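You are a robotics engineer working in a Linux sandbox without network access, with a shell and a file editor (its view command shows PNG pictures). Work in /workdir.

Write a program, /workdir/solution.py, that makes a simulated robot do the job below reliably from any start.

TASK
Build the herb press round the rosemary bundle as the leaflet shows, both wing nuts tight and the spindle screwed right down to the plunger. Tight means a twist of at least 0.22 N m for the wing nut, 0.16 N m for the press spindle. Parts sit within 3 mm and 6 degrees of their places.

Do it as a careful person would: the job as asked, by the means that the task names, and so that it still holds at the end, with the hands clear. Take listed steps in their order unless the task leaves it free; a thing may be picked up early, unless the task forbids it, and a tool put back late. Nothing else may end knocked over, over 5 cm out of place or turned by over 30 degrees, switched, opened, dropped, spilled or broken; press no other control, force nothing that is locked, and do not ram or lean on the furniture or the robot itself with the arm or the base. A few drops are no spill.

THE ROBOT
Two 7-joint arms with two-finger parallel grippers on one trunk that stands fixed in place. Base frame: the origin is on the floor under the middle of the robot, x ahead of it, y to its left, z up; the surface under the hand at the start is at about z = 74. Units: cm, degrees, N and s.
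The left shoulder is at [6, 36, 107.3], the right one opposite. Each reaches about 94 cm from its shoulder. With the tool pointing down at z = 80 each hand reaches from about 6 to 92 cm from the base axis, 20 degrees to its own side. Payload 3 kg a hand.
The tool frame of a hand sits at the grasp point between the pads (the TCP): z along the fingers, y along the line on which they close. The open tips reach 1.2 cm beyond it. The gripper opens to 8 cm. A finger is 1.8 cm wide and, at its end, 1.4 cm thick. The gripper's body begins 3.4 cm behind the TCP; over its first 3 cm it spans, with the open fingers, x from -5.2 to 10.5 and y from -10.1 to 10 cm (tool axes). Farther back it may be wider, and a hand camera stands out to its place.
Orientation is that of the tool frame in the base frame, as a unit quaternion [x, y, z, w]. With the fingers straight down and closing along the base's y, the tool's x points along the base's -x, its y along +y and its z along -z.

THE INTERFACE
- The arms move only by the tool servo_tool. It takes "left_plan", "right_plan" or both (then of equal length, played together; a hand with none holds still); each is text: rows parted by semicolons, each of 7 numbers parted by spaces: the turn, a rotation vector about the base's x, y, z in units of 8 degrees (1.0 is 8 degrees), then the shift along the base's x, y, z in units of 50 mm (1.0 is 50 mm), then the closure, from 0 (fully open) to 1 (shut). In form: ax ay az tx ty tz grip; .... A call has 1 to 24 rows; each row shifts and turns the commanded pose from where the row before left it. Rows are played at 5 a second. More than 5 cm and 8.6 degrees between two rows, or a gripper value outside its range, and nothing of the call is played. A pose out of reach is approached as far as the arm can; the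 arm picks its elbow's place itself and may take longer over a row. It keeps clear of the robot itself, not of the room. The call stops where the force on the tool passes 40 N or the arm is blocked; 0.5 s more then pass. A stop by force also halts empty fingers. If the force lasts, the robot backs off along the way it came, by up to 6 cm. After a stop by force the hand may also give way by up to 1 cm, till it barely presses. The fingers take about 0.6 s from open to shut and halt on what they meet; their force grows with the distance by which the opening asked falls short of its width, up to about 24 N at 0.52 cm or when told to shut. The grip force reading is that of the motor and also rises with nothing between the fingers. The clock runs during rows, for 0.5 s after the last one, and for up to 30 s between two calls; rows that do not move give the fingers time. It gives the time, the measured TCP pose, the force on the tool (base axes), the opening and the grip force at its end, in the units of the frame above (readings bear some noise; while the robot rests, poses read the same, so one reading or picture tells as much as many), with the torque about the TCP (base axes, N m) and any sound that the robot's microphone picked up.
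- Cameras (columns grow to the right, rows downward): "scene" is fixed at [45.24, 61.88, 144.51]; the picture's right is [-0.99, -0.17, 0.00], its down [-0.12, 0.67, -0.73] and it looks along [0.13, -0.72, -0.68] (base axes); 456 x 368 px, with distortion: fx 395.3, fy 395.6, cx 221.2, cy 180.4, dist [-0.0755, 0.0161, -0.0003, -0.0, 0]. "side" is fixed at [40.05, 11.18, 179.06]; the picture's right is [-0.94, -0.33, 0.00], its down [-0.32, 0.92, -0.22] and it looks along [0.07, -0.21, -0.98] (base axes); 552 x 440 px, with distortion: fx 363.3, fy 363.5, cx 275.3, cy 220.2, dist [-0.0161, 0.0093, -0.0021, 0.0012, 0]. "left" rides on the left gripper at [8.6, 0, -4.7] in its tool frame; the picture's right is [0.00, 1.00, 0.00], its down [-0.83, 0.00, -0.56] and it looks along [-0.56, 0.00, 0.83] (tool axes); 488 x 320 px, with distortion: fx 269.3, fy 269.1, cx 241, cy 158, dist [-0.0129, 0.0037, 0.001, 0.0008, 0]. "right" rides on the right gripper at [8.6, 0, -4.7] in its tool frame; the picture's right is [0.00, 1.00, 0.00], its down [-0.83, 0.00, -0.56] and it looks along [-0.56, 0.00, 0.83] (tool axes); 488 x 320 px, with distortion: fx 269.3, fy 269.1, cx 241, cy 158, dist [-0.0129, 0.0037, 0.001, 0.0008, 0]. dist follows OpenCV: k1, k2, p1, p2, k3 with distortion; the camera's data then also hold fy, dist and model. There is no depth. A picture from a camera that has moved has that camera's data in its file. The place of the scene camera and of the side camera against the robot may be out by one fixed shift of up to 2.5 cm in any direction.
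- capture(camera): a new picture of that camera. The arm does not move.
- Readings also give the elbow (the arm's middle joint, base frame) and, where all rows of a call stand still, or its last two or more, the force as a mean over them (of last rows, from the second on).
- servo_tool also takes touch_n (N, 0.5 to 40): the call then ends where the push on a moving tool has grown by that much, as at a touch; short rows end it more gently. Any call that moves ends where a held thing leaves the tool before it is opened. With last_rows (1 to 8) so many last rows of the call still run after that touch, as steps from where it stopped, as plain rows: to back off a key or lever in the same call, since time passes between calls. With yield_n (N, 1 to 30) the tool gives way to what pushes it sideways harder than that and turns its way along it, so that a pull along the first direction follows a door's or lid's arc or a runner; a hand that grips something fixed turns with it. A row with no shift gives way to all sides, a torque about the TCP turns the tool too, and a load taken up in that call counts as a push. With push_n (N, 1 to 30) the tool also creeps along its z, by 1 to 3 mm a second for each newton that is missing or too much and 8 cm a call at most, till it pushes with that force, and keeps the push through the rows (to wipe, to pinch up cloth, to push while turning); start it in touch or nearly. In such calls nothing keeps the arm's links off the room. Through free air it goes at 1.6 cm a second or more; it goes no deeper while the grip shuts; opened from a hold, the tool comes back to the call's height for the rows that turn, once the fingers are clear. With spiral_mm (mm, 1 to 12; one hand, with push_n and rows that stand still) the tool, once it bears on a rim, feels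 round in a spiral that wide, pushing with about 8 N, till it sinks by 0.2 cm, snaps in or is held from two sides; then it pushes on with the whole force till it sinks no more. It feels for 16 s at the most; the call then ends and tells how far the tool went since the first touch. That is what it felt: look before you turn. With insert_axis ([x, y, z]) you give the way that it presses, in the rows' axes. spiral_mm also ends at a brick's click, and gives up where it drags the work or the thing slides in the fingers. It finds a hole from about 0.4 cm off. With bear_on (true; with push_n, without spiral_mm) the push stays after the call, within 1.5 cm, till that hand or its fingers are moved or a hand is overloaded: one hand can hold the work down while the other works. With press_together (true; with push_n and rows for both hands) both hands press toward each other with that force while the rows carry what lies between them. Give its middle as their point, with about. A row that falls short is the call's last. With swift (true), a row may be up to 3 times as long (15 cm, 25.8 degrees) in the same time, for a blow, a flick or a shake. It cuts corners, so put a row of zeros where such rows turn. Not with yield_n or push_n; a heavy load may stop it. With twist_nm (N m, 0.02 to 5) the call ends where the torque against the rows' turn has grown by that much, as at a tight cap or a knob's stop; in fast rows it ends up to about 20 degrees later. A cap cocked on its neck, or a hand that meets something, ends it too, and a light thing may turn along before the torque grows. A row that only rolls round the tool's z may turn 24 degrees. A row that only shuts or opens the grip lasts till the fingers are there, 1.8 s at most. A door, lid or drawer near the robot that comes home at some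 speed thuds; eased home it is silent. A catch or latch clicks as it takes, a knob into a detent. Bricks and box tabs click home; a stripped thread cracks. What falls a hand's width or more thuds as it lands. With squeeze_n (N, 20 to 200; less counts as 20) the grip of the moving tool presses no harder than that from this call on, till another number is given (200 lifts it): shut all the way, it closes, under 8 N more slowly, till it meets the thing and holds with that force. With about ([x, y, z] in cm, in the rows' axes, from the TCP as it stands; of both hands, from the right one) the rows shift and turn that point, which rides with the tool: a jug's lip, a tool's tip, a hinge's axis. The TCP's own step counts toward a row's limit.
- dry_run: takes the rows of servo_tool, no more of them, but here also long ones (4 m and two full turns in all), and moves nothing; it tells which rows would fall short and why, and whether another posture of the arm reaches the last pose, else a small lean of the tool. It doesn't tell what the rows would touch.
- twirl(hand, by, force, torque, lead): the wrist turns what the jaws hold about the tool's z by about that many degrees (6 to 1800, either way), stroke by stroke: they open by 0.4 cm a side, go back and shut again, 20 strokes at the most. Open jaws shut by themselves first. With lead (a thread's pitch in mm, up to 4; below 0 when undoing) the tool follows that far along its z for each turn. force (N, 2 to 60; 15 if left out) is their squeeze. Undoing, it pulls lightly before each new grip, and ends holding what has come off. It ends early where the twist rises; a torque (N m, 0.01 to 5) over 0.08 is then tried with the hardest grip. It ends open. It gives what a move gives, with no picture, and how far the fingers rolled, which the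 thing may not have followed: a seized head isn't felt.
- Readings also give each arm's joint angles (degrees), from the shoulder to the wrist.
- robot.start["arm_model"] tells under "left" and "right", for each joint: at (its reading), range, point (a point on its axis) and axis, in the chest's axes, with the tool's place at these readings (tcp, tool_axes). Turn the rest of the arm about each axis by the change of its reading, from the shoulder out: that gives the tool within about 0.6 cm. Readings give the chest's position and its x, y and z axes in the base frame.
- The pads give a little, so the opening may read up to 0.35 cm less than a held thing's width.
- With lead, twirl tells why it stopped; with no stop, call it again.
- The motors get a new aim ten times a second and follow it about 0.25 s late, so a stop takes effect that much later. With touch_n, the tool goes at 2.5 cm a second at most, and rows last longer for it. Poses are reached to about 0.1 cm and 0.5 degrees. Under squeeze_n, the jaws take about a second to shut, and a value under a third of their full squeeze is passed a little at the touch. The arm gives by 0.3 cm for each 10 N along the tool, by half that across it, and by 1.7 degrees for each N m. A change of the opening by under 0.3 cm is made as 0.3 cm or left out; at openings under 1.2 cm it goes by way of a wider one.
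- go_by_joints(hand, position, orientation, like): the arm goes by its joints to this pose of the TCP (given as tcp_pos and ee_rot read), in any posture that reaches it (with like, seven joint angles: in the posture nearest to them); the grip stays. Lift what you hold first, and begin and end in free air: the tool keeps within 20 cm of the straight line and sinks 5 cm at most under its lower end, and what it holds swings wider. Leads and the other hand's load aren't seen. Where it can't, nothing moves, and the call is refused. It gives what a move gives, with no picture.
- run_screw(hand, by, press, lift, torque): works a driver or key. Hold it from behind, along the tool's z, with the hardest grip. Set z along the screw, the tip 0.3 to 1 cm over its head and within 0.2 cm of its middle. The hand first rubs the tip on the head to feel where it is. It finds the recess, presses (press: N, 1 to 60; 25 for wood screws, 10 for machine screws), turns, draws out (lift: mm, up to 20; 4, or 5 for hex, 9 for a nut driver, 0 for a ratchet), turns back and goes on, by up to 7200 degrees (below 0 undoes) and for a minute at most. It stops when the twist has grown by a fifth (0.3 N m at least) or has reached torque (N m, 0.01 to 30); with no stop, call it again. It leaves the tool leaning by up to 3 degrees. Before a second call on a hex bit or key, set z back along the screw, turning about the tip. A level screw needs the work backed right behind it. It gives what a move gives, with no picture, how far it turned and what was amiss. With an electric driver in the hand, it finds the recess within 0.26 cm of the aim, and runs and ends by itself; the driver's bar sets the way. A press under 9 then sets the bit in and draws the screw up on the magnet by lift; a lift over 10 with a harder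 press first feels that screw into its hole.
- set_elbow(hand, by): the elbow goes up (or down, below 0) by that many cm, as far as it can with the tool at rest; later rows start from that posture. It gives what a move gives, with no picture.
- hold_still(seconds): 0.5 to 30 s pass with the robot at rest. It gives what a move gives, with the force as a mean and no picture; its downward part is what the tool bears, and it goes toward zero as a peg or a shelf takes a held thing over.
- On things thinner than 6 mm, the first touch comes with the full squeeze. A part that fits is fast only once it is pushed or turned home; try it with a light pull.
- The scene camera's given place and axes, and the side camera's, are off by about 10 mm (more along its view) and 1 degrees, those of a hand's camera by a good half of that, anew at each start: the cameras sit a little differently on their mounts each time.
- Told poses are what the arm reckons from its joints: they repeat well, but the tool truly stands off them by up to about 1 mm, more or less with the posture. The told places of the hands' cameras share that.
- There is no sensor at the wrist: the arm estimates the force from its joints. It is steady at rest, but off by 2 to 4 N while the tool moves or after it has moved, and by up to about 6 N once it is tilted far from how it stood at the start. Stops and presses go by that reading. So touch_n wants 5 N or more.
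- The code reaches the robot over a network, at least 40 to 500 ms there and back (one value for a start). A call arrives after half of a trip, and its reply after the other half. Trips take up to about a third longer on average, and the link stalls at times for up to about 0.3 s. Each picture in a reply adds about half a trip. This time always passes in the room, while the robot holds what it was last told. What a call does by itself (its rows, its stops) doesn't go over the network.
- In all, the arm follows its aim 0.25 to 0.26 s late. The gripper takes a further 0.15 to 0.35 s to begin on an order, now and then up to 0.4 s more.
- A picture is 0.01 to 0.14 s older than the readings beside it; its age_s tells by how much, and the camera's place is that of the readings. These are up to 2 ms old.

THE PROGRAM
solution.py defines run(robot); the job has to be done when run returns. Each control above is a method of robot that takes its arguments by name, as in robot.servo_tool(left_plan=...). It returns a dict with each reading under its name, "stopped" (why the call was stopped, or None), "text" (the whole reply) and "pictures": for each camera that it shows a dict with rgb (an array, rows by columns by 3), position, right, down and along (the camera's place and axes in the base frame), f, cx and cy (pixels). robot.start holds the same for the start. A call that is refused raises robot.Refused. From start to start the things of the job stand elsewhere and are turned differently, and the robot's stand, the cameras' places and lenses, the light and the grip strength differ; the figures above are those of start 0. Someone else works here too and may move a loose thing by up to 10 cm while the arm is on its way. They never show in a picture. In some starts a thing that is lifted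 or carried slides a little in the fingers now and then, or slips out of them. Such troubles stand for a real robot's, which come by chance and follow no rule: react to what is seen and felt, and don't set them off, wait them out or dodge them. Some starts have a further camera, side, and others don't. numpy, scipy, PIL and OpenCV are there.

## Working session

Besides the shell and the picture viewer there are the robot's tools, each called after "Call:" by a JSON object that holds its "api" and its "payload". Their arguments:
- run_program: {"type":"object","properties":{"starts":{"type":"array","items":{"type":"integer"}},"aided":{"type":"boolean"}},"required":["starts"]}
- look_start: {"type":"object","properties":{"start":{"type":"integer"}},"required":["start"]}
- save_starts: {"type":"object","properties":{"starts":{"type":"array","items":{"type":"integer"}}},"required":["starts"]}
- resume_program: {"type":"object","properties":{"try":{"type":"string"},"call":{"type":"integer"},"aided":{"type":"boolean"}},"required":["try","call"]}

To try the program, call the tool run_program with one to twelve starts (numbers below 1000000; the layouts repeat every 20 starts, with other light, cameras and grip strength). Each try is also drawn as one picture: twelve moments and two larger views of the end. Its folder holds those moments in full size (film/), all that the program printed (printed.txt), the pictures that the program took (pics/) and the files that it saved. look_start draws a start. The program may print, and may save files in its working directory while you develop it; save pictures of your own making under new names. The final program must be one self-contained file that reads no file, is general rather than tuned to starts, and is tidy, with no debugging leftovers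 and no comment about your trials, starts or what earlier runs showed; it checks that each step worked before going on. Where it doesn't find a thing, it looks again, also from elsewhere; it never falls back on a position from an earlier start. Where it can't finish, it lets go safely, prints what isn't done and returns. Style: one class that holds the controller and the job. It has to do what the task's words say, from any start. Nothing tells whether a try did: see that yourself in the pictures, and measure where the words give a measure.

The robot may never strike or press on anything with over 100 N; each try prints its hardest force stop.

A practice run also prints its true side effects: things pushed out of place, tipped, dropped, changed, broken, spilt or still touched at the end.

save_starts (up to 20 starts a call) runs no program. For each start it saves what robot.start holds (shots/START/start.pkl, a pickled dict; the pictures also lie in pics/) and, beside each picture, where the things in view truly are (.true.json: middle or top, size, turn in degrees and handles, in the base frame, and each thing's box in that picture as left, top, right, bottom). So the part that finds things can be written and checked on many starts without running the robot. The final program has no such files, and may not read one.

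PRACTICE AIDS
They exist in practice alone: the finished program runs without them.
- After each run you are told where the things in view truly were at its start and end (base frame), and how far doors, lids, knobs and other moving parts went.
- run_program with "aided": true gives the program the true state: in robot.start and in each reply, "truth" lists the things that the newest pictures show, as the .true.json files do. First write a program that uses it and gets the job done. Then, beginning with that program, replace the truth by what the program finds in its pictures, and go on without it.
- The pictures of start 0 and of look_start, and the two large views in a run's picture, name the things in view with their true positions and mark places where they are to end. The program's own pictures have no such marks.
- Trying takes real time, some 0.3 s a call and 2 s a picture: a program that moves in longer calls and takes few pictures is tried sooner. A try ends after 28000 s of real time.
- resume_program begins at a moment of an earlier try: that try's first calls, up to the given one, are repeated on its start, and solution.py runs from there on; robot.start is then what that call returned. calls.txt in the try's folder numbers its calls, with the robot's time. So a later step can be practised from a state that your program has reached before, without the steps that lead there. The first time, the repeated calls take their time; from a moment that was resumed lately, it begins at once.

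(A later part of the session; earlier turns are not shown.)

```bash
cd /workdir && cat build.py && cat src/10_head.py src/20_shapes.py src/25_parts.py
```

```text
import sys,glob
parts=sys.argv[1:]
out=''
for p in parts:
    for f in sorted(glob.glob(p)): out+=open(f).read()
open('solution.py','w').write(out)
compile(out,'solution.py','exec')
"""Builds the herb press round the rosemary bundle, in the order of its leaflet.

Lengths are in cm and angles in degrees. Poses are 4 x 4 matrices in the robot's base frame,
unless a name says that they are relative to the tool or to the press.
"""
from collections import Counter
from contextlib import suppress
from itertools import chain, combinations, product
from types import SimpleNamespace as Record

import cv2
import numpy as np
from scipy.optimize import least_squares
from scipy.spatial import cKDTree
from scipy.spatial.transform import Rotation

HANDS = ("left", "right")
X, Y, Z = np.eye(3)
inverse = np.linalg.inv


def changed(record, **changes):
    return Record(**{**vars(record), **changes})


def unit(v):
    v = np.asarray(v, float)
    return v / np.maximum(np.linalg.norm(v, axis=-1, keepdims=True), 1e-9)


def pose(at=(0, 0, 0), turn=(0, 0, 0)):
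    """The pose at a point, turned by a rotation vector or a rotation matrix."""
    turn = np.asarray(turn, float)
    out = np.eye(4)
    out[:3, :3] = turn if turn.ndim == 2 else cv2.Rodrigues(np.radians(turn))[0]
    out[:3, 3] = at
    return out


def frame(at, z, x):
    """The pose at a point with the given z axis and its x axis as near to x as can be."""
    z = unit(z)
    x = unit(x - z * np.dot(x, z))
    return pose(at, np.column_stack([x, np.cross(z, x), z]))


def apply(a, points):
    return np.asarray(points, float) @ a[:3, :3].T + a[:3, 3]


def shifted(a, by):
    return pose(a[:3, 3] + by, a[:3, :3])


def turned(a, turn, about):
    """The pose turned about a point by a rotation vector."""
    return pose(about, turn) @ pose(-np.asarray(about, float)) @ a


def apart(a, b):
    return np.linalg.norm(a[:3, 3] - b[:3, 3])


def turn_between(a, b):
    return Rotation.from_matrix(b[:3, :3] @ a[:3, :3].T).as_rotvec(degrees=True)


def heading(angle):
    angle = np.radians(angle)
    return np.stack([np.cos(angle), np.sin(angle), np.zeros_like(angle)], axis=-1)


def bearing(v):
    return np.degrees(np.arctan2(v[1], v[0]))


def angle_between(u, v):
    return np.degrees(np.arccos(np.clip(np.dot(unit(u), unit(v)), -1, 1)))


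def wrap(angle, period=360.0):
    return (angle + period / 2) % period - period / 2


def hand_down(at, yaw=0.0):
    """The tool pointing down; at yaw 0 its camera is on the robot's side."""
    return frame(at, -Z, -heading(yaw))


def leaning(tool):
    return angle_between(tool[:3, 2], -Z)


def swing_twist(tool):
    """Splits a tool's orientation into its lean from straight down and its yaw."""
    lean = unit(np.cross(-Z, tool[:3, 2])) * leaning(tool)
    return lean, bearing(-(pose(turn=-lean) @ tool)[:3, 0])


def loop_samples(corners, gap):
    """Evenly spread points along a closed polygon, with the direction of the polygon at each."""
    sides = np.roll(corners, -1, axis=0) - corners
    lengths = np.linalg.norm(sides, axis=1)
    ends = np.cumsum(lengths)
    count = max(int(ends[-1] / gap), 10)
    along = (np.arange(count) + 0.5) * ends[-1] / count
    k = np.searchsorted(ends, along)
    return corners[k] + sides[k] * (1 - (ends[k] - along) / lengths[k])[:, None], unit(sides[k])


def circle(radius, count=96, start=0.0):
    return radius * heading(start + np.arange(count) * 360.0 / count)[:, :2]


def rounded_box(half_x, half_y, radius):
    signs = np.repeat([[1, 1], [-1, 1], [-1, -1], [1, -1]], 6, axis=0)
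    return circle(radius, 24, 7.5) + signs * [half_x - radius, half_y - radius]


def solid(colour, section, z0, z1, bore=0.0, place=None, gap=0.3):
    """A prism along z over a convex outline, or a cylinder where the section is a radius; it may be bored."""
    place = np.eye(4) if place is None else place
    radius = section if np.isscalar(section) else 0.0
    outline = circle(radius) if radius else np.array(section, float)
    normals = unit((np.roll(outline, -1, axis=0) - outline) @ [[0, -1], [1, 0]])
    loops = [outline] + ([circle(bore)] if bore else [])
    edges = [loop_samples(np.column_stack([loop, np.full(len(loop), z)]), gap) for loop in loops for z in (z0, z1)]
    rim = loop_samples(np.column_stack([outline, np.zeros(len(outline))]), 2 * gap)[0]
    levels = np.linspace(z0, z1, 2 * int((z1 - z0) / gap / 2 + 1) + 1)[1::2]
    inner = rim.mean(axis=0) + bore * unit(rim)
    shares = np.linspace(0, 1, 2 * int(np.linalg.norm(rim - inner, axis=1).min() / gap / 2 + 1) + 1)[1::2]
    skin = [rim + Z * z for z in levels] + [inner + (rim - inner) * s + Z * z for s in shares for z in (z0, z1)]
    return Record(colour=colour, place=place, back=inverse(place), radius=radius, bore=bore, z0=z0, z1=z1, gap=gap,
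                  outline=outline, normals=normals, offsets=(normals * outline).sum(axis=1), skin=apply(place, np.vstack(skin)),
                  points=apply(place, np.vstack([e[0] for e in edges])),
                  tangents=np.vstack([e[1] for e in edges]) @ place[:3, :3].T)


def block(x0, x1, y0, y1, z0, z1):
    return solid("any", [(x0, y0), (x1, y0), (x1, y1), (x0, y1)], z0, z1, gap=1.0)


def cylinder_span(start, way, radius):
    a = np.maximum((way[:, :2] ** 2).sum(axis=1), 1e-12)
    b = (start[:, :2] * way[:, :2]).sum(axis=1)
    root = np.sqrt(np.maximum(b * b - a * ((start[:, :2] ** 2).sum(axis=1) - radius ** 2), 0))
    return (-b - root) / a, (-b + root) / a


def hidden(solids, points, eye, grow=-0.03):
    """Tells which points lie behind or inside the solids, seen from the eye."""
    out = np.zeros(len(points), bool)
    for s in solids:
        start = apply(s.back, points)
        way = apply(s.back, eye) - start
        way[np.abs(way) < 1e-9] = 1e-9
        low, high = (s.z0 - grow - start[:, 2]) / way[:, 2], (s.z1 + grow - start[:, 2]) / way[:, 2]
        enter, leave = np.maximum(np.minimum(low, high), 0), np.minimum(np.maximum(low, high), 1)
        if s.radius:
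            near, far = cylinder_span(start, way, s.radius + grow)
        else:
            rate = way[:, :2] @ s.normals.T + 1e-12
            cross = (s.offsets + grow - start[:, :2] @ s.normals.T) / rate
            near, far = np.where(rate < 0, cross, -1).max(axis=1), np.where(rate > 0, cross, 2).min(axis=1)
        enter, leave = np.maximum(enter, near), np.minimum(leave, far)
        inside = leave - enter
        if s.bore:
            near, far = cylinder_span(start, way, max(s.bore - grow, 0))
            inside -= np.maximum(np.minimum(leave, far) - np.maximum(enter, near), 0)
        out |= inside > 1e-4
    return out


def contour(solids, eye):
    """The edges and outlines of solids that the eye can see: points and their tangents."""
    points, tangents = [s.points for s in solids], [s.tangents for s in solids]
    for s in solids:
        if s.z1 - s.z0 > 2.5 * s.gap:
            levels = np.arange(s.z0 + s.gap / 2, s.z1, s.gap)
            facing = s.normals @ apply(s.back, eye)[:2] > s.offsets
            for foot in s.outline[facing != np.roll(facing, 1)]:
                points.append(apply(s.place, [*foot, 0] + np.outer(levels, Z)))
                tangents.append(np.tile(s.place[:3, 2], (len(levels), 1)))
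    points, tangents = np.vstack(points), np.vstack(tangents)
    seen = ~hidden(solids, points, eye)
    return points[seen], tangents[seen]


def project(view, points):
    """Pixels and depths of points of the base frame."""
    local = (points - view.eye[:3, 3]) @ view.eye[:3, :3]
    depth = local[..., 2]
    x, y = (np.clip(local[..., k] / np.maximum(depth, 1e-3), -1.6, 1.6) for k in (0, 1))
    k1, k2, p1, p2, k3 = view.dist
    r2 = x * x + y * y
    gain = 1 + r2 * (k1 + r2 * (k2 + r2 * k3))
    u = x * gain + 2 * p1 * x * y + p2 * (r2 + 2 * x * x)
    v = y * gain + 2 * p2 * x * y + p1 * (r2 + 2 * y * y)
    return np.stack([u, v], axis=-1) * view.focal + view.centre, depth


def sample(image, pixels):
    """The image's values at an array of pixels, which has two leading dimensions."""
    return cv2.remap(image, pixels.astype(np.float32), None, cv2.INTER_LINEAR, borderMode=cv2.BORDER_REPLICATE)


def wing(turn):
    outline = [(0.7, 0.12), (1.36, 0.39), (1.95, 1.35), (1.71, 2.18), (1.13, 2.1), (0.7, 1.0)]
    return solid("glinting", outline, -0.18, 0.18, place=pose(turn=Z * turn) @ pose(turn=X * 90), gap=0.15)


def knob(radius, z0, z1):
    outline = np.stack([circle(radius, 6, 30 + aside) for aside in (-4, 4)], axis=1).reshape(-1, 2)
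    return solid("black", outline, z0, z1, gap=0.2)


def pair(colour, radius, z0, z1, gap):
    return [solid(colour, radius, z0, z1, place=pose(X * x), gap=gap) for x in (-ROD_SPREAD, ROD_SPREAD)]


TABLE = 74.0
BOARD = 0.8
ROD_SPREAD = 7.8
SHAPES = {
    "base": [solid("teal", rounded_box(10, 6.4, 1.5), 0, 1.45, gap=0.5), solid("teal", 5.8, 1.45, 2.25, 5.17, gap=0.5),
             *pair("steel", 0.4, 1.45, 14.9, 0.4)],
    "pan": [solid("mirroring", 5.1, 0, 3.2, 4.8, gap=0.4), solid("steel", 4.8, 0, 0.4, gap=0.6), solid("steel", 0.4, 0.4, 1.4)],
    "disc": [solid("white", 3.0, 0, 2.1, 2.55), solid("white", 2.55, 0, 1.2, 0.43)],
    "tube": [solid("mirroring", 2.5, 0, 6, 2.23)],
    "bundle": [solid("green", 2.02, 0.5, 4.5), solid("green", 1.57, 0, 5)],
    "plunger": [solid("red", 2.12, 0, 0.78), solid("red", 0.88, 0.78, 3.4)],
    "sleeve": [solid("black", 0.93, 0, 11, 0.57)],
    "crossbar": [solid("brown", rounded_box(9.5, 1.6, 0.55), 0, 1.4, 0.6), solid("brass", 1.3, 1.4, 1.8, 0.72, gap=0.2),
                 *pair("black", 0.43, 1.35, 1.4, 0.2)],
    "nut": [solid("glinting", 0.84, 0, 1.2, 0.42, gap=0.15), wing(0), wing(180)],
    "spindle": [solid("glinting", 0.55, 0, 6.55, gap=0.2), knob(2.28, 6.55, 7.91), knob(1.98, 7.91, 8.2)],
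    "left board": [solid("wood", rounded_box(13.5, 15.5, 0.05), 0, 0.8, gap=1.0)],
    "right board": [solid("wood", rounded_box(13.5, 15.5, 0.05), 0, 0.8, gap=1.0),
                    solid("wood", rounded_box(1.8, 1.8, 0.05), 0.8, 4.3, 0.6, pose([8, 3, 0]), gap=0.8),
                    *[solid("wood", 0.35, 0.8, 3.0, place=pose([x, 7, 0]), gap=1.0) for x in (-9, -2)]],
}
COLOURS = {
    "teal": [(-0.39, -0.05, -0.7), (0.17, 0.17, 0.7)],
    "wood": [(0.2, 0.34, -0.4), (0.08, 0.13, 0.45)],
    "green": [(0.06, 0.33, -0.56), (0.07, 0.14, 0.5)],
    "red": [(0.9, 0.16, -0.9), (0.33, 0.3, 0.7)],
    "brown": [(0.3, 0.3, -1.15), (0.12, 0.2, 0.35)],
    "brass": [(0.23, 0.68, -0.74), (0.12, 0.18, 0.55)],
    "black": [(0.04, 0.05, -1.45), (0.14, 0.2, 0.5)],
    "steel": [(0.02, 0.04, -0.35), (0.1, 0.16, 0.8)],
    "white": [(0.0, 0.03, -0.1), (0.08, 0.13, 0.55)],
}
```

```bash
cd /workdir && cat src/30_vision.py
```

```text
CAMERA = frame([8.6, 0, -4.7], [-0.5625, 0, 0.8268], Y)


def finger_boxes(width):
    """The two fingers at an opening, as low and high corners of boxes in the tool's frame."""
    links = [(0.9, 0, 1.42, -0.7, 1.2), (1.0, 0.2, 2.0, -2.0, -0.7), (1.1, 0.3, 2.65, -3.4, -2.0)]
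    return np.sort([[(-half, side * (width / 2 + inner), z0), (half, side * (width / 2 + outer), z1)]
                    for half, inner, outer, z0, z1 in links for side in (-1, 1)], axis=1)


def pad_edges():
    """The tip and side edges of the open pads, in the tool's frame: points and tangents."""
    tips = [(0.9, side * y, 0.984) for side in (-1, 1) for y in np.linspace(4.2, 4.75, 6)]
    sides = [(0.9, side * 4.947, z) for side in (-1, 1) for z in np.linspace(-0.4, 0.8, 7)]
    return np.array(tips + sides), np.array([Y] * len(tips) + [Z] * len(sides))


def make_view(picture, hand, width):
    """A hand camera's picture, with the pose of the tool that took it."""
    axes = np.column_stack([picture["right"], picture["down"], picture["along"]])
    told = pose(picture["position"], Rotation.from_matrix(axes).as_matrix())
    image = cv2.GaussianBlur(picture["rgb"].astype(np.float32), (0, 0), 0.7)
    return Record(hand=hand, tool=told @ inverse(CAMERA), eye=told, width=width, image=image,
                  fingers=[block(*box.T.ravel()) for box in finger_boxes(width)],
                  focal=np.array([picture["f"], picture.get("fy", picture["f"])]),
                  centre=np.array([picture["cx"], picture["cy"]]), dist=np.array(picture.get("dist", np.zeros(5)), float))


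def rays(view, pixels):
    """The directions of pixels in the camera's frame."""
    matrix = np.array([[view.focal[0], 0, view.centre[0]], [0, view.focal[1], view.centre[1]], [0, 0, 1]])
    flat = cv2.undistortPoints(np.asarray(pixels, float)[:, None], matrix, view.dist)[:, 0]
    return unit(np.column_stack([flat, np.ones(len(flat))]))


def features(view):
    """Rays and descriptors of the distinct spots in a picture, without those on the fingers."""
    grey = cv2.normalize(view.image.mean(axis=2), None, 0, 255, cv2.NORM_MINMAX).astype(np.uint8)
    spots, codes = cv2.SIFT_create(700, contrastThreshold=0.015, enable_precise_upscale=True).detectAndCompute(grey, None)
    if len(spots) < 2:
        return Record(rays=np.zeros((0, 3)), codes=np.zeros((0, 128)), sizes=np.zeros(0))
    ways = rays(view, [spot.pt for spot in spots])
    free = ~hidden(view.fingers, apply(CAMERA, 30 * ways), CAMERA[:3, 3], grow=1.0)
    return Record(rays=ways[free], codes=np.sqrt(codes / codes.sum(axis=1, keepdims=True))[free],
                  sizes=np.array([spot.size for spot in spots])[free])


def skew_error(a, b, baseline):
    """By how many pixels two rays from the ends of a baseline miss each other."""
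    across_a, across_b = np.cross(baseline, a), np.cross(baseline, b)
    return 270 * (across_a * b).sum(axis=-1) / np.sqrt((across_a ** 2).sum(axis=-1) + (across_b ** 2).sum(axis=-1) + 1e-9)


def ray_depths(a, b, gap):
    """How far along two rays, whose starts lie a gap apart, they come nearest."""
    cosine, along_a, along_b = (a * b).sum(axis=-1), (a * gap).sum(axis=-1), (b * gap).sum(axis=-1)
    sine2 = np.maximum(1 - cosine ** 2, 1e-9)
    return (along_a - cosine * along_b) / sine2, (cosine * along_a - along_b) / sine2


def pair_features(views, found, mount, band, ratio):
    """The spots that two views share: the views' numbers, the rays and the spot's size."""
    pairs = []
    for i, j in combinations(range(len(views)), 2):
        one, other = views[i].tool @ mount, views[j].tool @ mount
        gap = other[:3, 3] - one[:3, 3]
        if np.linalg.norm(gap) < 5 or min(len(found[i].rays), len(found[j].rays)) < 2:
            continue
        unlike = np.sqrt(np.maximum(2 - 2 * found[i].codes @ found[j].codes.T, 0))
        p, q = np.nonzero(unlike < 0.62)
        a, b = found[i].rays[p] @ one[:3, :3].T, found[j].rays[q] @ other[:3, :3].T
        possible = (np.abs(skew_error(a, b, unit(gap))) < band) & (np.min(ray_depths(a, b, gap), axis=0) > 10)
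        table = np.full(unlike.shape, 0.62)
        table[p[possible], q[possible]] = unlike[p[possible], q[possible]]
        best, second = np.partition(table, 1, axis=1)[:, :2].T
        partner = table.argmin(axis=1)
        for k in np.nonzero((best < ratio * second) & (table.argmin(axis=0)[partner] == np.arange(len(best))))[0]:
            pairs.append((i, j, found[i].rays[k], found[j].rays[partner[k]], max(found[i].sizes[k], found[j].sizes[partner[k]])))
    return [np.array(column) for column in zip(*pairs)]


def calibrate(views):
    """Finds how a camera sits on its hand, and the points in space that its views share."""
    found = [features(view) for view in views]
    tools = np.array([view.tool for view in views])
    change = np.zeros(6)

    def lines(trial):
        eyes = tools @ CAMERA @ pose(trial[:3], trial[3:])
        return (np.einsum("nij,nj->ni", eyes[first, :3, :3], a), np.einsum("nij,nj->ni", eyes[second, :3, :3], b),
                eyes[first, :3, 3], eyes[second, :3, 3] - eyes[first, :3, 3])

    def misses(trial):
        u, v, _, gap = lines(trial)
        return np.concatenate([skew_error(u, v, unit(gap)) / np.sqrt(1 + (sizes / 5) ** 2), 0.5 * trial])

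    for band, ratio, scales in ((14, 0.72, (3, 1)), (2.5, 0.85, (1, 0.4))):
        pairs = pair_features(views, found, CAMERA @ pose(change[:3], change[3:]), band, ratio)
        if not pairs:
            return CAMERA, np.zeros((0, 3))
        first, second, a, b, sizes = pairs
        for scale in scales:
            change = least_squares(misses, change, loss="cauchy", f_scale=scale, max_nfev=20).x
    u, v, start, gap = lines(change)
    sharp = (np.abs(misses(change)[:-6]) < 0.7) & ((u * v).sum(axis=1) < 0.985)
    return CAMERA @ pose(change[:3], change[3:]), (start + u * ray_depths(u, v, gap)[0][:, None])[sharp]


def make_part(kind, at, solids=None):
    """A part at a pose. Its views are those that show it there; its mate is the part that it is mounted on."""
    solids = solids or SHAPES[kind]
    points = np.vstack([s.points for s in solids])
    middle = (points.min(axis=0) + points.max(axis=0)) / 2
    standing = solids[1:] if kind in FLOORS else solids
    return Record(kind=kind, solids=solids, pose=at, middle=middle, radius=np.linalg.norm(points - middle, axis=1).max(),
                  cloud=np.vstack([points] + [s.skin for s in standing]), score=0.0, views=[], mate=None,
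                  boxes=np.array([[s.points.min(axis=0), s.points.max(axis=0)] for s in solids]))


def joined(parts):
    """Several parts as one, in the frame of the first."""
    solids = []
    for part in parts:
        at = inverse(parts[0].pose) @ part.pose
        solids += [changed(s, place=at @ s.place, back=inverse(at @ s.place), skin=apply(at, s.skin), points=apply(at, s.points),
                           tangents=s.tangents @ at[:3, :3].T) for s in part.solids]
    return make_part(parts[0].kind, parts[0].pose, solids)


def centre(part):
    return apply(part.pose, part.middle)


def in_sight(view, points, others=()):
    """Tells which points of the base frame the picture shows, with the fingers and other parts in the way."""
    eye = view.eye[:3, 3]
    pixels, depth = project(view, points)
    seen = (depth > 3) & (pixels > 3).all(axis=1) & (pixels < np.array(view.image.shape[1::-1]) - 4).all(axis=1)
    if not seen.any():
        return seen
    back = inverse(view.tool)
    seen[seen] = ~hidden(view.fingers, apply(back, points[seen]), apply(back, eye), grow=0.15)
    for other in others:
        gap, way = centre(other) - eye, points - eye
        share = np.clip(way @ gap / (way ** 2).sum(axis=1), 0, 1)
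        near = seen & (np.linalg.norm(way * share[:, None] - gap, axis=1) < other.radius)
        if near.any():
            back = inverse(other.pose)
            seen[near] = ~hidden(other.solids, apply(back, points[near]), apply(back, eye), grow=-0.03)
    return seen


def visible_edges(view, part, others):
    """The part's edge points that a view shows, and their tangents, in the part's frame."""
    points, tangents = contour(part.solids, apply(inverse(part.pose), view.eye[:3, 3]))
    world = apply(part.pose, points)
    broadside = np.abs((unit(world - view.eye[:3, 3]) * (tangents @ part.pose[:3, :3].T)).sum(axis=1)) < 0.92
    seen = broadside & in_sight(view, world, [other for other in others if other is not part])
    return points[seen], tangents[seen]


def match_edges(view, at, points, tangents, reach):
    """Looks across each edge point of a part at a pose for the picture's edge within some pixels, more from near by."""
    world = apply(at, points)
    pixels, depth = project(view, world)
    zoom = np.clip(24 / depth.mean(), 1, 2.2)
    reach = reach * zoom
    along = unit(project(view, world + 0.02 * tangents @ at[:3, :3].T)[0] - pixels)
    across = along @ [[0, 1], [-1, 0]]
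    steps = np.arange(-int(4 * reach) - 4, int(4 * reach) + 5) / 2
    line = pixels[:, None] + across[:, None] * steps[:, None]
    before, middle, after = (sample(view.image, line + along[:, None] * k) for k in (-1.2, 0, 1.2))
    profile = (before + middle + after) / 3
    slope = np.linalg.norm(profile[:, 2:] - profile[:, :-2], axis=2)
    drift = np.linalg.norm(after - before, axis=2)[:, 2:-2] / 2.4
    strength = np.maximum(slope[:, 1:-1] - drift, 0) / (profile[:, 2:-2].mean(axis=2) + 25)
    peaks = (slope[:, 1:-1] >= slope[:, :-2]) & (slope[:, 1:-1] > slope[:, 2:])
    merit = peaks * np.sqrt(strength) * np.exp(-0.5 * (steps[2:-2] / reach) ** 2)
    row, k = np.arange(len(points)), merit.argmax(axis=1)
    low, top, high = slope[row, k], slope[row, k + 1], slope[row, k + 2]
    offset = steps[k + 2] + 0.25 * np.clip((low - high) / np.minimum(low - 2 * top + high, -1e-9), -2, 2)
    weight = peaks[row, k] * strength[row, k] ** 2 / (strength[row, k] ** 2 + 0.04 ** 2)
    pull = np.stack([((project(view, world + 0.01 * axis)[0] - pixels) * across).sum(axis=1) / 0.01 for axis in (X, Y, Z)], 1)
    return Record(world=world, pixels=pixels, offset=offset, pull=pull, weight=weight,
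                  trust=weight / (1 + (offset / (0.6 * reach)) ** 2) / (0.7 * reach) ** 2,
                  met=weight * np.exp(-0.5 * (offset / (0.9 * zoom)) ** 2))


def levers(match, axes):
    """How a shift and a turn in the given axes move each matched point across its edge."""
    pull = match.pull @ axes[:3, :3]
    return np.hstack([pull, np.radians(np.cross(apply(inverse(axes), match.world), pull))])


def fit_pose(part, views, slack, others=(), axes=None, reaches=(4, 3, 2, 1.5, 1, 1)):
    """Moves a part onto its edges in the views, held by a slack in each of six ways; returns the share of edges met."""
    axes = pose(centre(part)) if axes is None else axes
    stiffness, moved, matches = 1 / np.square(slack), np.zeros(6), []
    for count, reach in enumerate(reaches):
        if count % 3 == 0:
            edges = [(view, *visible_edges(view, part, others)) for view in views]
        matches = [match_edges(view, part.pose, points, tangents, reach) for view, points, tangents in edges if len(points)]
        system, force = np.diag(stiffness), -stiffness * moved
        for match in matches:
            rows = levers(match, axes)
            system += rows.T @ (rows * match.trust[:, None])
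            force += rows.T @ (match.trust * match.offset)
        step = np.linalg.solve(system, force)
        moved += step
        part.pose = axes @ pose(step[:3], step[3:]) @ inverse(axes) @ part.pose
    met = np.concatenate([np.zeros(0)] + [match.met for match in matches])
    return met.sum() / max(len(met), 25)


def fit_mounts(parts, views, mounts, reaches=(2.5, 2, 1.5, 1.5, 1, 1, 1)):
    """Adjusts the cameras' mounts together with the parts' poses until all views agree."""
    size = 6 * (len(parts) + len(HANDS))
    stiffness = 1 / np.square(np.concatenate([[1, 1, 1, 10, 10, 10]] * len(parts) + [[0.3] * 6] * len(HANDS)))
    edges = [(view, k, *visible_edges(view, part, parts)) for view in views for k, part in enumerate(parts)]
    for reach in reaches:
        system, force = np.diag(stiffness), np.zeros(size)
        for view, k, points, tangents in edges:
            if len(points):
                match = match_edges(view, parts[k].pose, points, tangents, reach)
                rows = np.hstack([levers(match, pose(centre(parts[k]))), -levers(match, view.eye)])
                cells = np.concatenate([6 * k + np.arange(6), 6 * (len(parts) + HANDS.index(view.hand)) + np.arange(6)])
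                system[np.ix_(cells, cells)] += rows.T @ (rows * match.trust[:, None])
                force[cells] += rows.T @ (match.trust * match.offset)
        for view in views:
            if view.width > 7.9:
                match = match_edges(view, view.tool, *pad_edges(), reach)
                rows, weights = -levers(match, view.eye), 4 * match.trust
                cells = 6 * (len(parts) + HANDS.index(view.hand)) + np.arange(6)
                system[np.ix_(cells, cells)] += rows.T @ (rows * weights[:, None])
                force[cells] += rows.T @ (weights * match.offset)
        steps = np.linalg.solve(system, force).reshape(-1, 6)
        for part, step in zip(parts, steps):
            part.pose = shifted(turned(part.pose, step[3:], centre(part)), step[:3])
        for hand, step in zip(HANDS, steps[len(parts):]):
            mounts[hand] = mounts[hand] @ pose(step[:3], step[3:])
        for view in views:
            view.eye = view.tool @ mounts[view.hand]


def table_white(views):
    """The colour in which a camera shows the bare table."""
    grid = np.array([(x, y, TABLE) for x in np.arange(45, 92, 2.0) for y in np.arange(-56, 57, 2.0)])
    colours = np.vstack([sample(view.image, project(view, grid[None])[0])[0][in_sight(view, grid)] for view in views])
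    return np.median(colours[colours[:, 2] >= np.percentile(colours[:, 2], 65)], axis=0)


def tints(colours, white):
    """Redness, yellowness and brightness against the table's white, all as logarithms."""
    red, green, blue = np.moveaxis(np.log(np.maximum(colours, 0) / white + 0.06), -1, 0)
    return np.stack([red - green, green - blue, (red + green + blue) / 3], axis=-1)
```

```bash
cd /workdir && cat src/35_search.py
```

```text
def describe(view, white):
    """Adds to a view its maps: of what the fingers leave free, of the edges' directions and of the likeness to each colour."""
    height, width = view.image.shape[:2]
    pixels = np.mgrid[:width:4, :height:4].T
    ways = apply(CAMERA, 30 * rays(view, pixels.reshape(-1, 2)))
    free = ~hidden(view.fingers, ways, CAMERA[:3, 3], grow=0.3).reshape(pixels.shape[:2])
    view.free = np.pad(np.kron(free, np.ones((4, 4)))[2:height - 2, 2:width - 2], 2).astype(np.float32)
    dx, dy = (cv2.Sobel(view.image, -1, *order, scale=0.125) / (view.image + 25) for order in ((1, 0), (0, 1)))
    xx, yy, xy = (dx * dx).sum(axis=2), (dy * dy).sum(axis=2), (dx * dy).sum(axis=2)
    field = np.dstack([xx - yy, 2 * xy, xx + yy]) * (view.free / (xx + yy + 0.04 ** 2))[..., None]
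    view.fields = [cv2.GaussianBlur(field[..., :2], (0, 0), blur)[::2, ::2].copy() for blur in (2.5, 7)]
    shades, wide = tints(view.image, white), cv2.GaussianBlur(field, (0, 0), 4)
    likeness = {name: np.exp(-0.5 * (((shades - np.float32(mean)) / np.float32(spread)) ** 2).sum(axis=2))
                for name, (mean, spread) in COLOURS.items()}
    busy = np.clip((wide[..., 2] - np.hypot(wide[..., 0], wide[..., 1])) / 0.15, 0, 1)
    background = tints(cv2.resize(cv2.medianBlur(np.uint8(view.image[::2, ::2]), 21), (width, height)), white)
    distinct = np.clip(np.linalg.norm((shades - background) / (0.09, 0.14, 0.22), axis=2) - 0.25, 0, 1)
    likeness["glinting"] = np.sqrt(busy * distinct) * (0.3 + 0.7 * likeness["steel"])
    likeness["mirroring"] = np.maximum(likeness["steel"], 0.25 + 0.35 * busy)
    view.likeness = {name: np.uint8(255 * like + 0.5) for name, like in likeness.items()}


def without(view, parts):
    """A copy of a view in whose maps the known parts are blanked out, but for the flat ones that others may lie on."""
    free = np.ones(view.image.shape[:2], np.float32)
    for part in parts:
        for s in part.solids[2 if part.kind == "base" else 1 if part.kind in FLOORS else 0:]:
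            pixels, depth = project(view, apply(part.pose, s.points))
            if depth.min() > 3:
                cv2.fillConvexPoly(free, cv2.convexHull(pixels.round().astype(np.int32)), 0)
    return changed(view, free=view.free * cv2.erode(free, np.ones((5, 5))))


def thinned(count, most):
    return np.unique((np.arange(most) * 0.618034 % 1 * count).astype(int))[:count]


def look_scores(part, turn, spots, views, coarse=False):
    """How well the part, so turned and with its middle at each of the spots, meets the pictures' edges and colours."""
    edges, colours = np.zeros((2, len(spots), 2))
    skins = [(s.colour, s.skin[thinned(len(s.skin), 1 + 30 // len(part.solids))]) for s in part.solids]
    tiles = np.unique(np.floor((spots[:, :2] - spots[:, :2].min(axis=0)) / 14) @ [100, 1], return_inverse=True)[1]
    for tile in range(tiles.max() + 1):
        chosen = np.nonzero(tiles == tile)[0]
        middle = spots[chosen].mean(axis=0)
        at, shifts = pose(middle - turn @ part.middle, turn), (spots[chosen] - middle)[:, None]
        for view in views:
            pixel, depth = project(view, middle)
            margin = view.focal[0] * (part.radius + np.abs(shifts).max()) / max(depth, 1)
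            if not 3 < depth < 62 or (np.abs(pixel - view.centre) > view.centre + margin).any():
                continue
            points, tangents = contour(part.solids, apply(inverse(at), view.eye[:3, 3]))
            if not len(points):
                continue
            some = thinned(len(points), 64)
            world = apply(at, points[some])
            du, dv = unit(project(view, world + 0.02 * tangents[some] @ turn.T)[0] - project(view, world)[0]).T
            pixels = project(view, world + shifts)[0]
            field, free = sample(view.fields[1 if coarse or depth < 14 else 0], pixels / 2), sample(view.free, pixels)
            met = field[..., 0] * (dv * dv - du * du) - field[..., 1] * 2 * du * dv
            edges[chosen] += np.mean([free * met, free], axis=2).T
            for colour, skin in skins:
                pixels = project(view, apply(at, skin) + shifts)[0]
                free = sample(view.free, pixels)
                colours[chosen] += np.mean([free * sample(view.likeness[colour], pixels) / 255, free], axis=2).T / len(skins)
    least = min(0.6 * len(views), 1.2 + 0.25 * len(views)) or 1
    return edges[:, 0] / np.maximum(edges[:, 1], least), colours[:, 0] / np.maximum(colours[:, 1], least)


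def ground(places, floors):
    """The height of the table, or of a flat thing on it, at each place."""
    height = np.full(places.shape[:-1], TABLE)
    for floor in floors:
        plate, local = floor.solids[0], (places[..., :2] - floor.pose[:2, 3]) @ floor.pose[:2, :2]
        height[(np.abs(local) < plate.outline.max(axis=0)).all(axis=-1)] = TABLE + plate.z1
    return height


def resting(part, turn, places, floors):
    """Where the middle of a part, so turned, comes to rest at each place."""
    points = (part.cloud - part.middle) @ turn.T
    points = points[points[:, 2] < points[:, 2].min() + 1.7]
    points = np.vstack([points[thinned(len(points), 80)], points[points[:, 2].argmin()]])
    return np.column_stack([places, (ground(places[:, None] + points[:, :2], floors) - points[:, 2]).max(axis=1)])


def grid(low, high, step):
    """Points that fill a box of any dimension."""
    return np.mgrid[tuple(slice(a, b + 1e-6, step) for a, b in zip(low, high))].reshape(len(low), -1).T


def overlap(part, others):
    """The share of a part that, even if lifted a little, lies within the ground or within other known things.

    For a nut the pan counts as full, since what it mirrors looks much like one.
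    """
    points = apply(part.pose, part.cloud[thinned(len(part.cloud), 150)]) + 0.2 * Z
    near = [other for other in others
            if other.score > LIKELY and np.linalg.norm(centre(other) - centre(part)) < other.radius + part.radius]
    inside = points[:, 2] < ground(points, [other for other in near if other.kind in FLOORS]) - 0.2
    for other in near:
        own = apply(inverse(other.pose), points)
        inside |= hidden(other.solids[other.kind in FLOORS:], own, own + 0.01 * Z, grow=-0.2)
        if (part.kind, other.kind) == ("nut", "pan"):
            inside |= (np.linalg.norm(own[:, :2], axis=1) < 5.1) & (own[:, 2] < 3.4)
    return inside.mean()


def rate(part, views, slack, others, **how):
    """Fits a part to the views and gives it a score, near 1 where its edges and colours are all there and it has room."""
    share = fit_pose(part, views, slack, others, **how)
    colour = look_scores(part, part.pose[:3, :3], centre(part)[None], views)[1][0]
    part.score = share / FULL_SHARE * min(1, colour / 0.3) * np.clip(1.2 - 4 * overlap(part, others), 0, 1)
    return part.score


def best_fit(part, choices, views, others, slack=(1, 1, 0.4, 10, 10, 10), count=4, **how):
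    """A copy of the part at the best of many poses, given as pairs of an orientation and spots for its middle."""
    options = []
    for turn, spots in choices:
        edges, colours = look_scores(part, turn, spots, views)
        merit = edges * (colours + 0.2)
        options.append((merit.max(), pose(spots[merit.argmax()] - turn @ part.middle, turn)))
    trials = [changed(part, pose=at) for _, at in sorted(options, key=lambda option: -option[0])[:count]]
    for keep in (1 + count // 5, 1):
        trials = sorted(trials, key=lambda trial: -rate(trial, views, slack, others, **how))[:keep]
    return trials[0]


def search(kind, views, area, others, tries=8):
    """The likeliest poses of a kind of part that rests within an area, as parts with a score, the best first."""
    part, stances, found = make_part(kind, np.eye(4)), STANCES[kind], []
    floors = [other for other in others if other.kind in FLOORS and kind not in FLOORS]
    blanked = [without(view, others) for view in views]
    large = part.radius > 8
    places = grid(*area, 1.5 if large else 0.8)
    rough = np.zeros(len(places))
    for turn in stances.rough:
        edges, colours = look_scores(part, turn, resting(part, turn, places, floors), blanked, large)
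        rough = np.maximum(rough, (np.maximum(edges, 0) + stances.lenience) * colours)
    while not found or (len(found) < tries and rough.max() > 0 and found[-1].score <= SURE):
        place = places[rough.argmax()]
        rough[np.linalg.norm(places - place, axis=1) < 2.5] = 0
        near = grid(place - 2.4, place + 2.4, 0.6) if part.radius > 4 else grid(place - 1.2, place + 1.2, 0.4)
        nearest = np.argsort([np.linalg.norm(view.eye[:3, 3] - [*place, TABLE]) for view in views])
        seeing = [k for k in nearest if in_sight(views[k], np.array([[*place, TABLE + 2]]))[0]][:6]
        choices = [(turn, resting(part, turn, near, floors)) for turn in stances.all]
        found.append(best_fit(part, choices, [blanked[k] for k in seeing], others))
        found[-1].views = [views[k] for k in seeing]
    return sorted(found, key=lambda trial: -trial.score)


def right_way_round(board, views):
    """The pose of a board, turned by half a turn if its stand is seen better that way."""
    poses = [board.pose @ pose(turn=Z * flip) for flip in (0, 180)]
    return max(poses, key=lambda at: fit_pose(make_part("stand", at, board.solids[1:2]), views, (0.2, 0.2, 0.1, 1, 1, 2)))


def slid(part, view, slides):
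    """A copy of a held part, moved down the pads by the one of the slides that the picture shows best."""
    down, trials = -unit(Z - view.tool[:3, 1] * view.tool[2, 1]), []
    for by in slides:
        trial = changed(part, pose=shifted(part.pose, down * by))
        trial.score = fit_pose(trial, [view], (0.05, 0.05, 0.12, 0.2, 0.3, 1.5), (), view.tool, (2, 1.5, 1)) / FULL_SHARE
        points, tangents = visible_edges(view, trial, ())
        if len(points):
            match = match_edges(view, trial.pose, points, tangents, 1)
            across = np.abs(unit(match.pull) @ down)
            trials.append((trial, (match.met - 0.3) @ across, across.sum(), 0.04 * by if by > 0 else -0.15 * by))
    most = max([5] + [count for _, _, count, _ in trials])
    return max(trials, key=lambda t: 0.5 * t[0].score + t[1] / most - t[3], default=[changed(part, score=0)])[0]


def swung(part, view, anyhow):
    """A copy of a held part at the best of the poses to which it may have swung, or tumbled anyhow, between the pads."""
    tool, held = view.tool, inverse(view.tool) @ part.pose
    swings = [pose(turn=[0, y, z]) for y in range(-48, 49, 8) for z in ((0, -20, 20, -40, 40) if anyhow else (0,))]
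    rolls = [pose(turn=Z * roll) for roll in (range(0, 180, 20) if anyhow else (0,))]
    slides = grid((-1.5, 0, -0.9), (1.5, 0, 1.5), 0.3) @ tool[:3, :3].T
    poses = [tool @ swing @ held @ roll for swing in swings for roll in rolls]
    choices = [(at[:3, :3], apply(at, part.middle) + slides) for at in poses]
    return best_fit(part, choices, [view], (), LOOSE[anyhow], 6, axes=tool)


def find_leaflet(cloud, behind):
    """The leaflet, a card that stands like a tent behind some x, from the points seen in space."""
    cloud = cloud[(cloud[:, 2] > TABLE + 2) & (cloud[:, 0] > behind)]
    cloud = cloud[thinned(len(cloud), 600)]
    votes = [(0, 0.0, behind + 8, [-60, 60])]
    for yaw in range(-30, 31):
        depth = cloud @ heading(yaw) - (cloud[:, 2] - TABLE) * LEAFLET.slope
        close = np.abs(depth - depth[:, None]) < 0.5
        if len(cloud) and close.sum(axis=1).max() > 8:
            k = close.sum(axis=1).argmax()
            low, high = np.percentile(cloud[close[k]] @ heading(yaw + 90), [4, 96])
            votes.append((close[k].sum(), yaw, depth[k], [min(low, high - LEAFLET.width), max(high, low + LEAFLET.width)]))
    _, yaw, depth, (low, high) = max(votes)
    section = LEAFLET.height * np.array([(0, 0), (2 * LEAFLET.slope, 0), (LEAFLET.slope, 1)])
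    card = solid("white", section, -high, -low, place=pose(turn=X * 90), gap=1.0)
    return changed(make_part("leaflet", pose(TABLE * Z + (depth - 0.7) * heading(yaw), Z * yaw), [card]), score=1.0)


def spun(step, span=360, tilts=(0,), rolls=(0,)):
    """Orientations: rolled about the part's own axis, tilted about its x axis and then turned about the upright."""
    return [(pose(turn=Z * yaw) @ pose(turn=X * tilt) @ pose(turn=Z * roll))[:3, :3]
            for yaw in np.arange(0, span, step) for tilt in tilts for roll in rolls]


def round_stances(*fallen, span=360):
    upright = [np.eye(3)]
    return Record(rough=upright + spun(span / 6, span, fallen), lenience=0.05,
                  all=upright + spun(45, tilts=[14]) + spun(12, span, fallen))


FULL_SHARE = 0.7
SURE, FAIR, LIKELY, MISSING = 0.8, 0.66, 0.45, 0.33
LOOSE = {False: (0.25, 0.05, 0.25, 1.5, 6, 1.5), True: (0.3, 0.15, 0.3, 10, 10, 10)}
FLOORS = ("left board", "right board", "base")
LEAFLET = Record(width=42, height=26.5, slope=0.364)
ODD_STANCES = spun(15, tilts=range(20, 181, 20), rolls=[90])
STANCES = {
    "left board": Record(rough=spun(8, 180), all=spun(3, 180), lenience=0.02),
    "right board": Record(rough=spun(8, 180), all=spun(3, 360), lenience=0.02),
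    "base": Record(rough=spun(20, 180), all=spun(6, 180), lenience=0.1),
    "pan": round_stances(),
    "disc": round_stances(),
    "tube": round_stances(90, span=180),
    "bundle": round_stances(90, span=180),
    "plunger": round_stances(116),
    "sleeve": round_stances(90, span=180),
    "crossbar": Record(rough=spun(15, 180), all=spun(6, 180, tilts=[-90, -20, 0, 20, 90]), lenience=0.1),
    "nut": Record(rough=spun(90, tilts=[90]), lenience=0.3,
                  all=spun(20, 180) + spun(20, tilts=[90], rolls=[-54, -18, 0, 18, 54]) + spun(20, tilts=[123])),
    "spindle": Record(rough=spun(30, tilts=[75]), all=spun(15, 60) + spun(12, tilts=[70, 79], rolls=[-20, 0, 20]), lenience=0.1),
}
```

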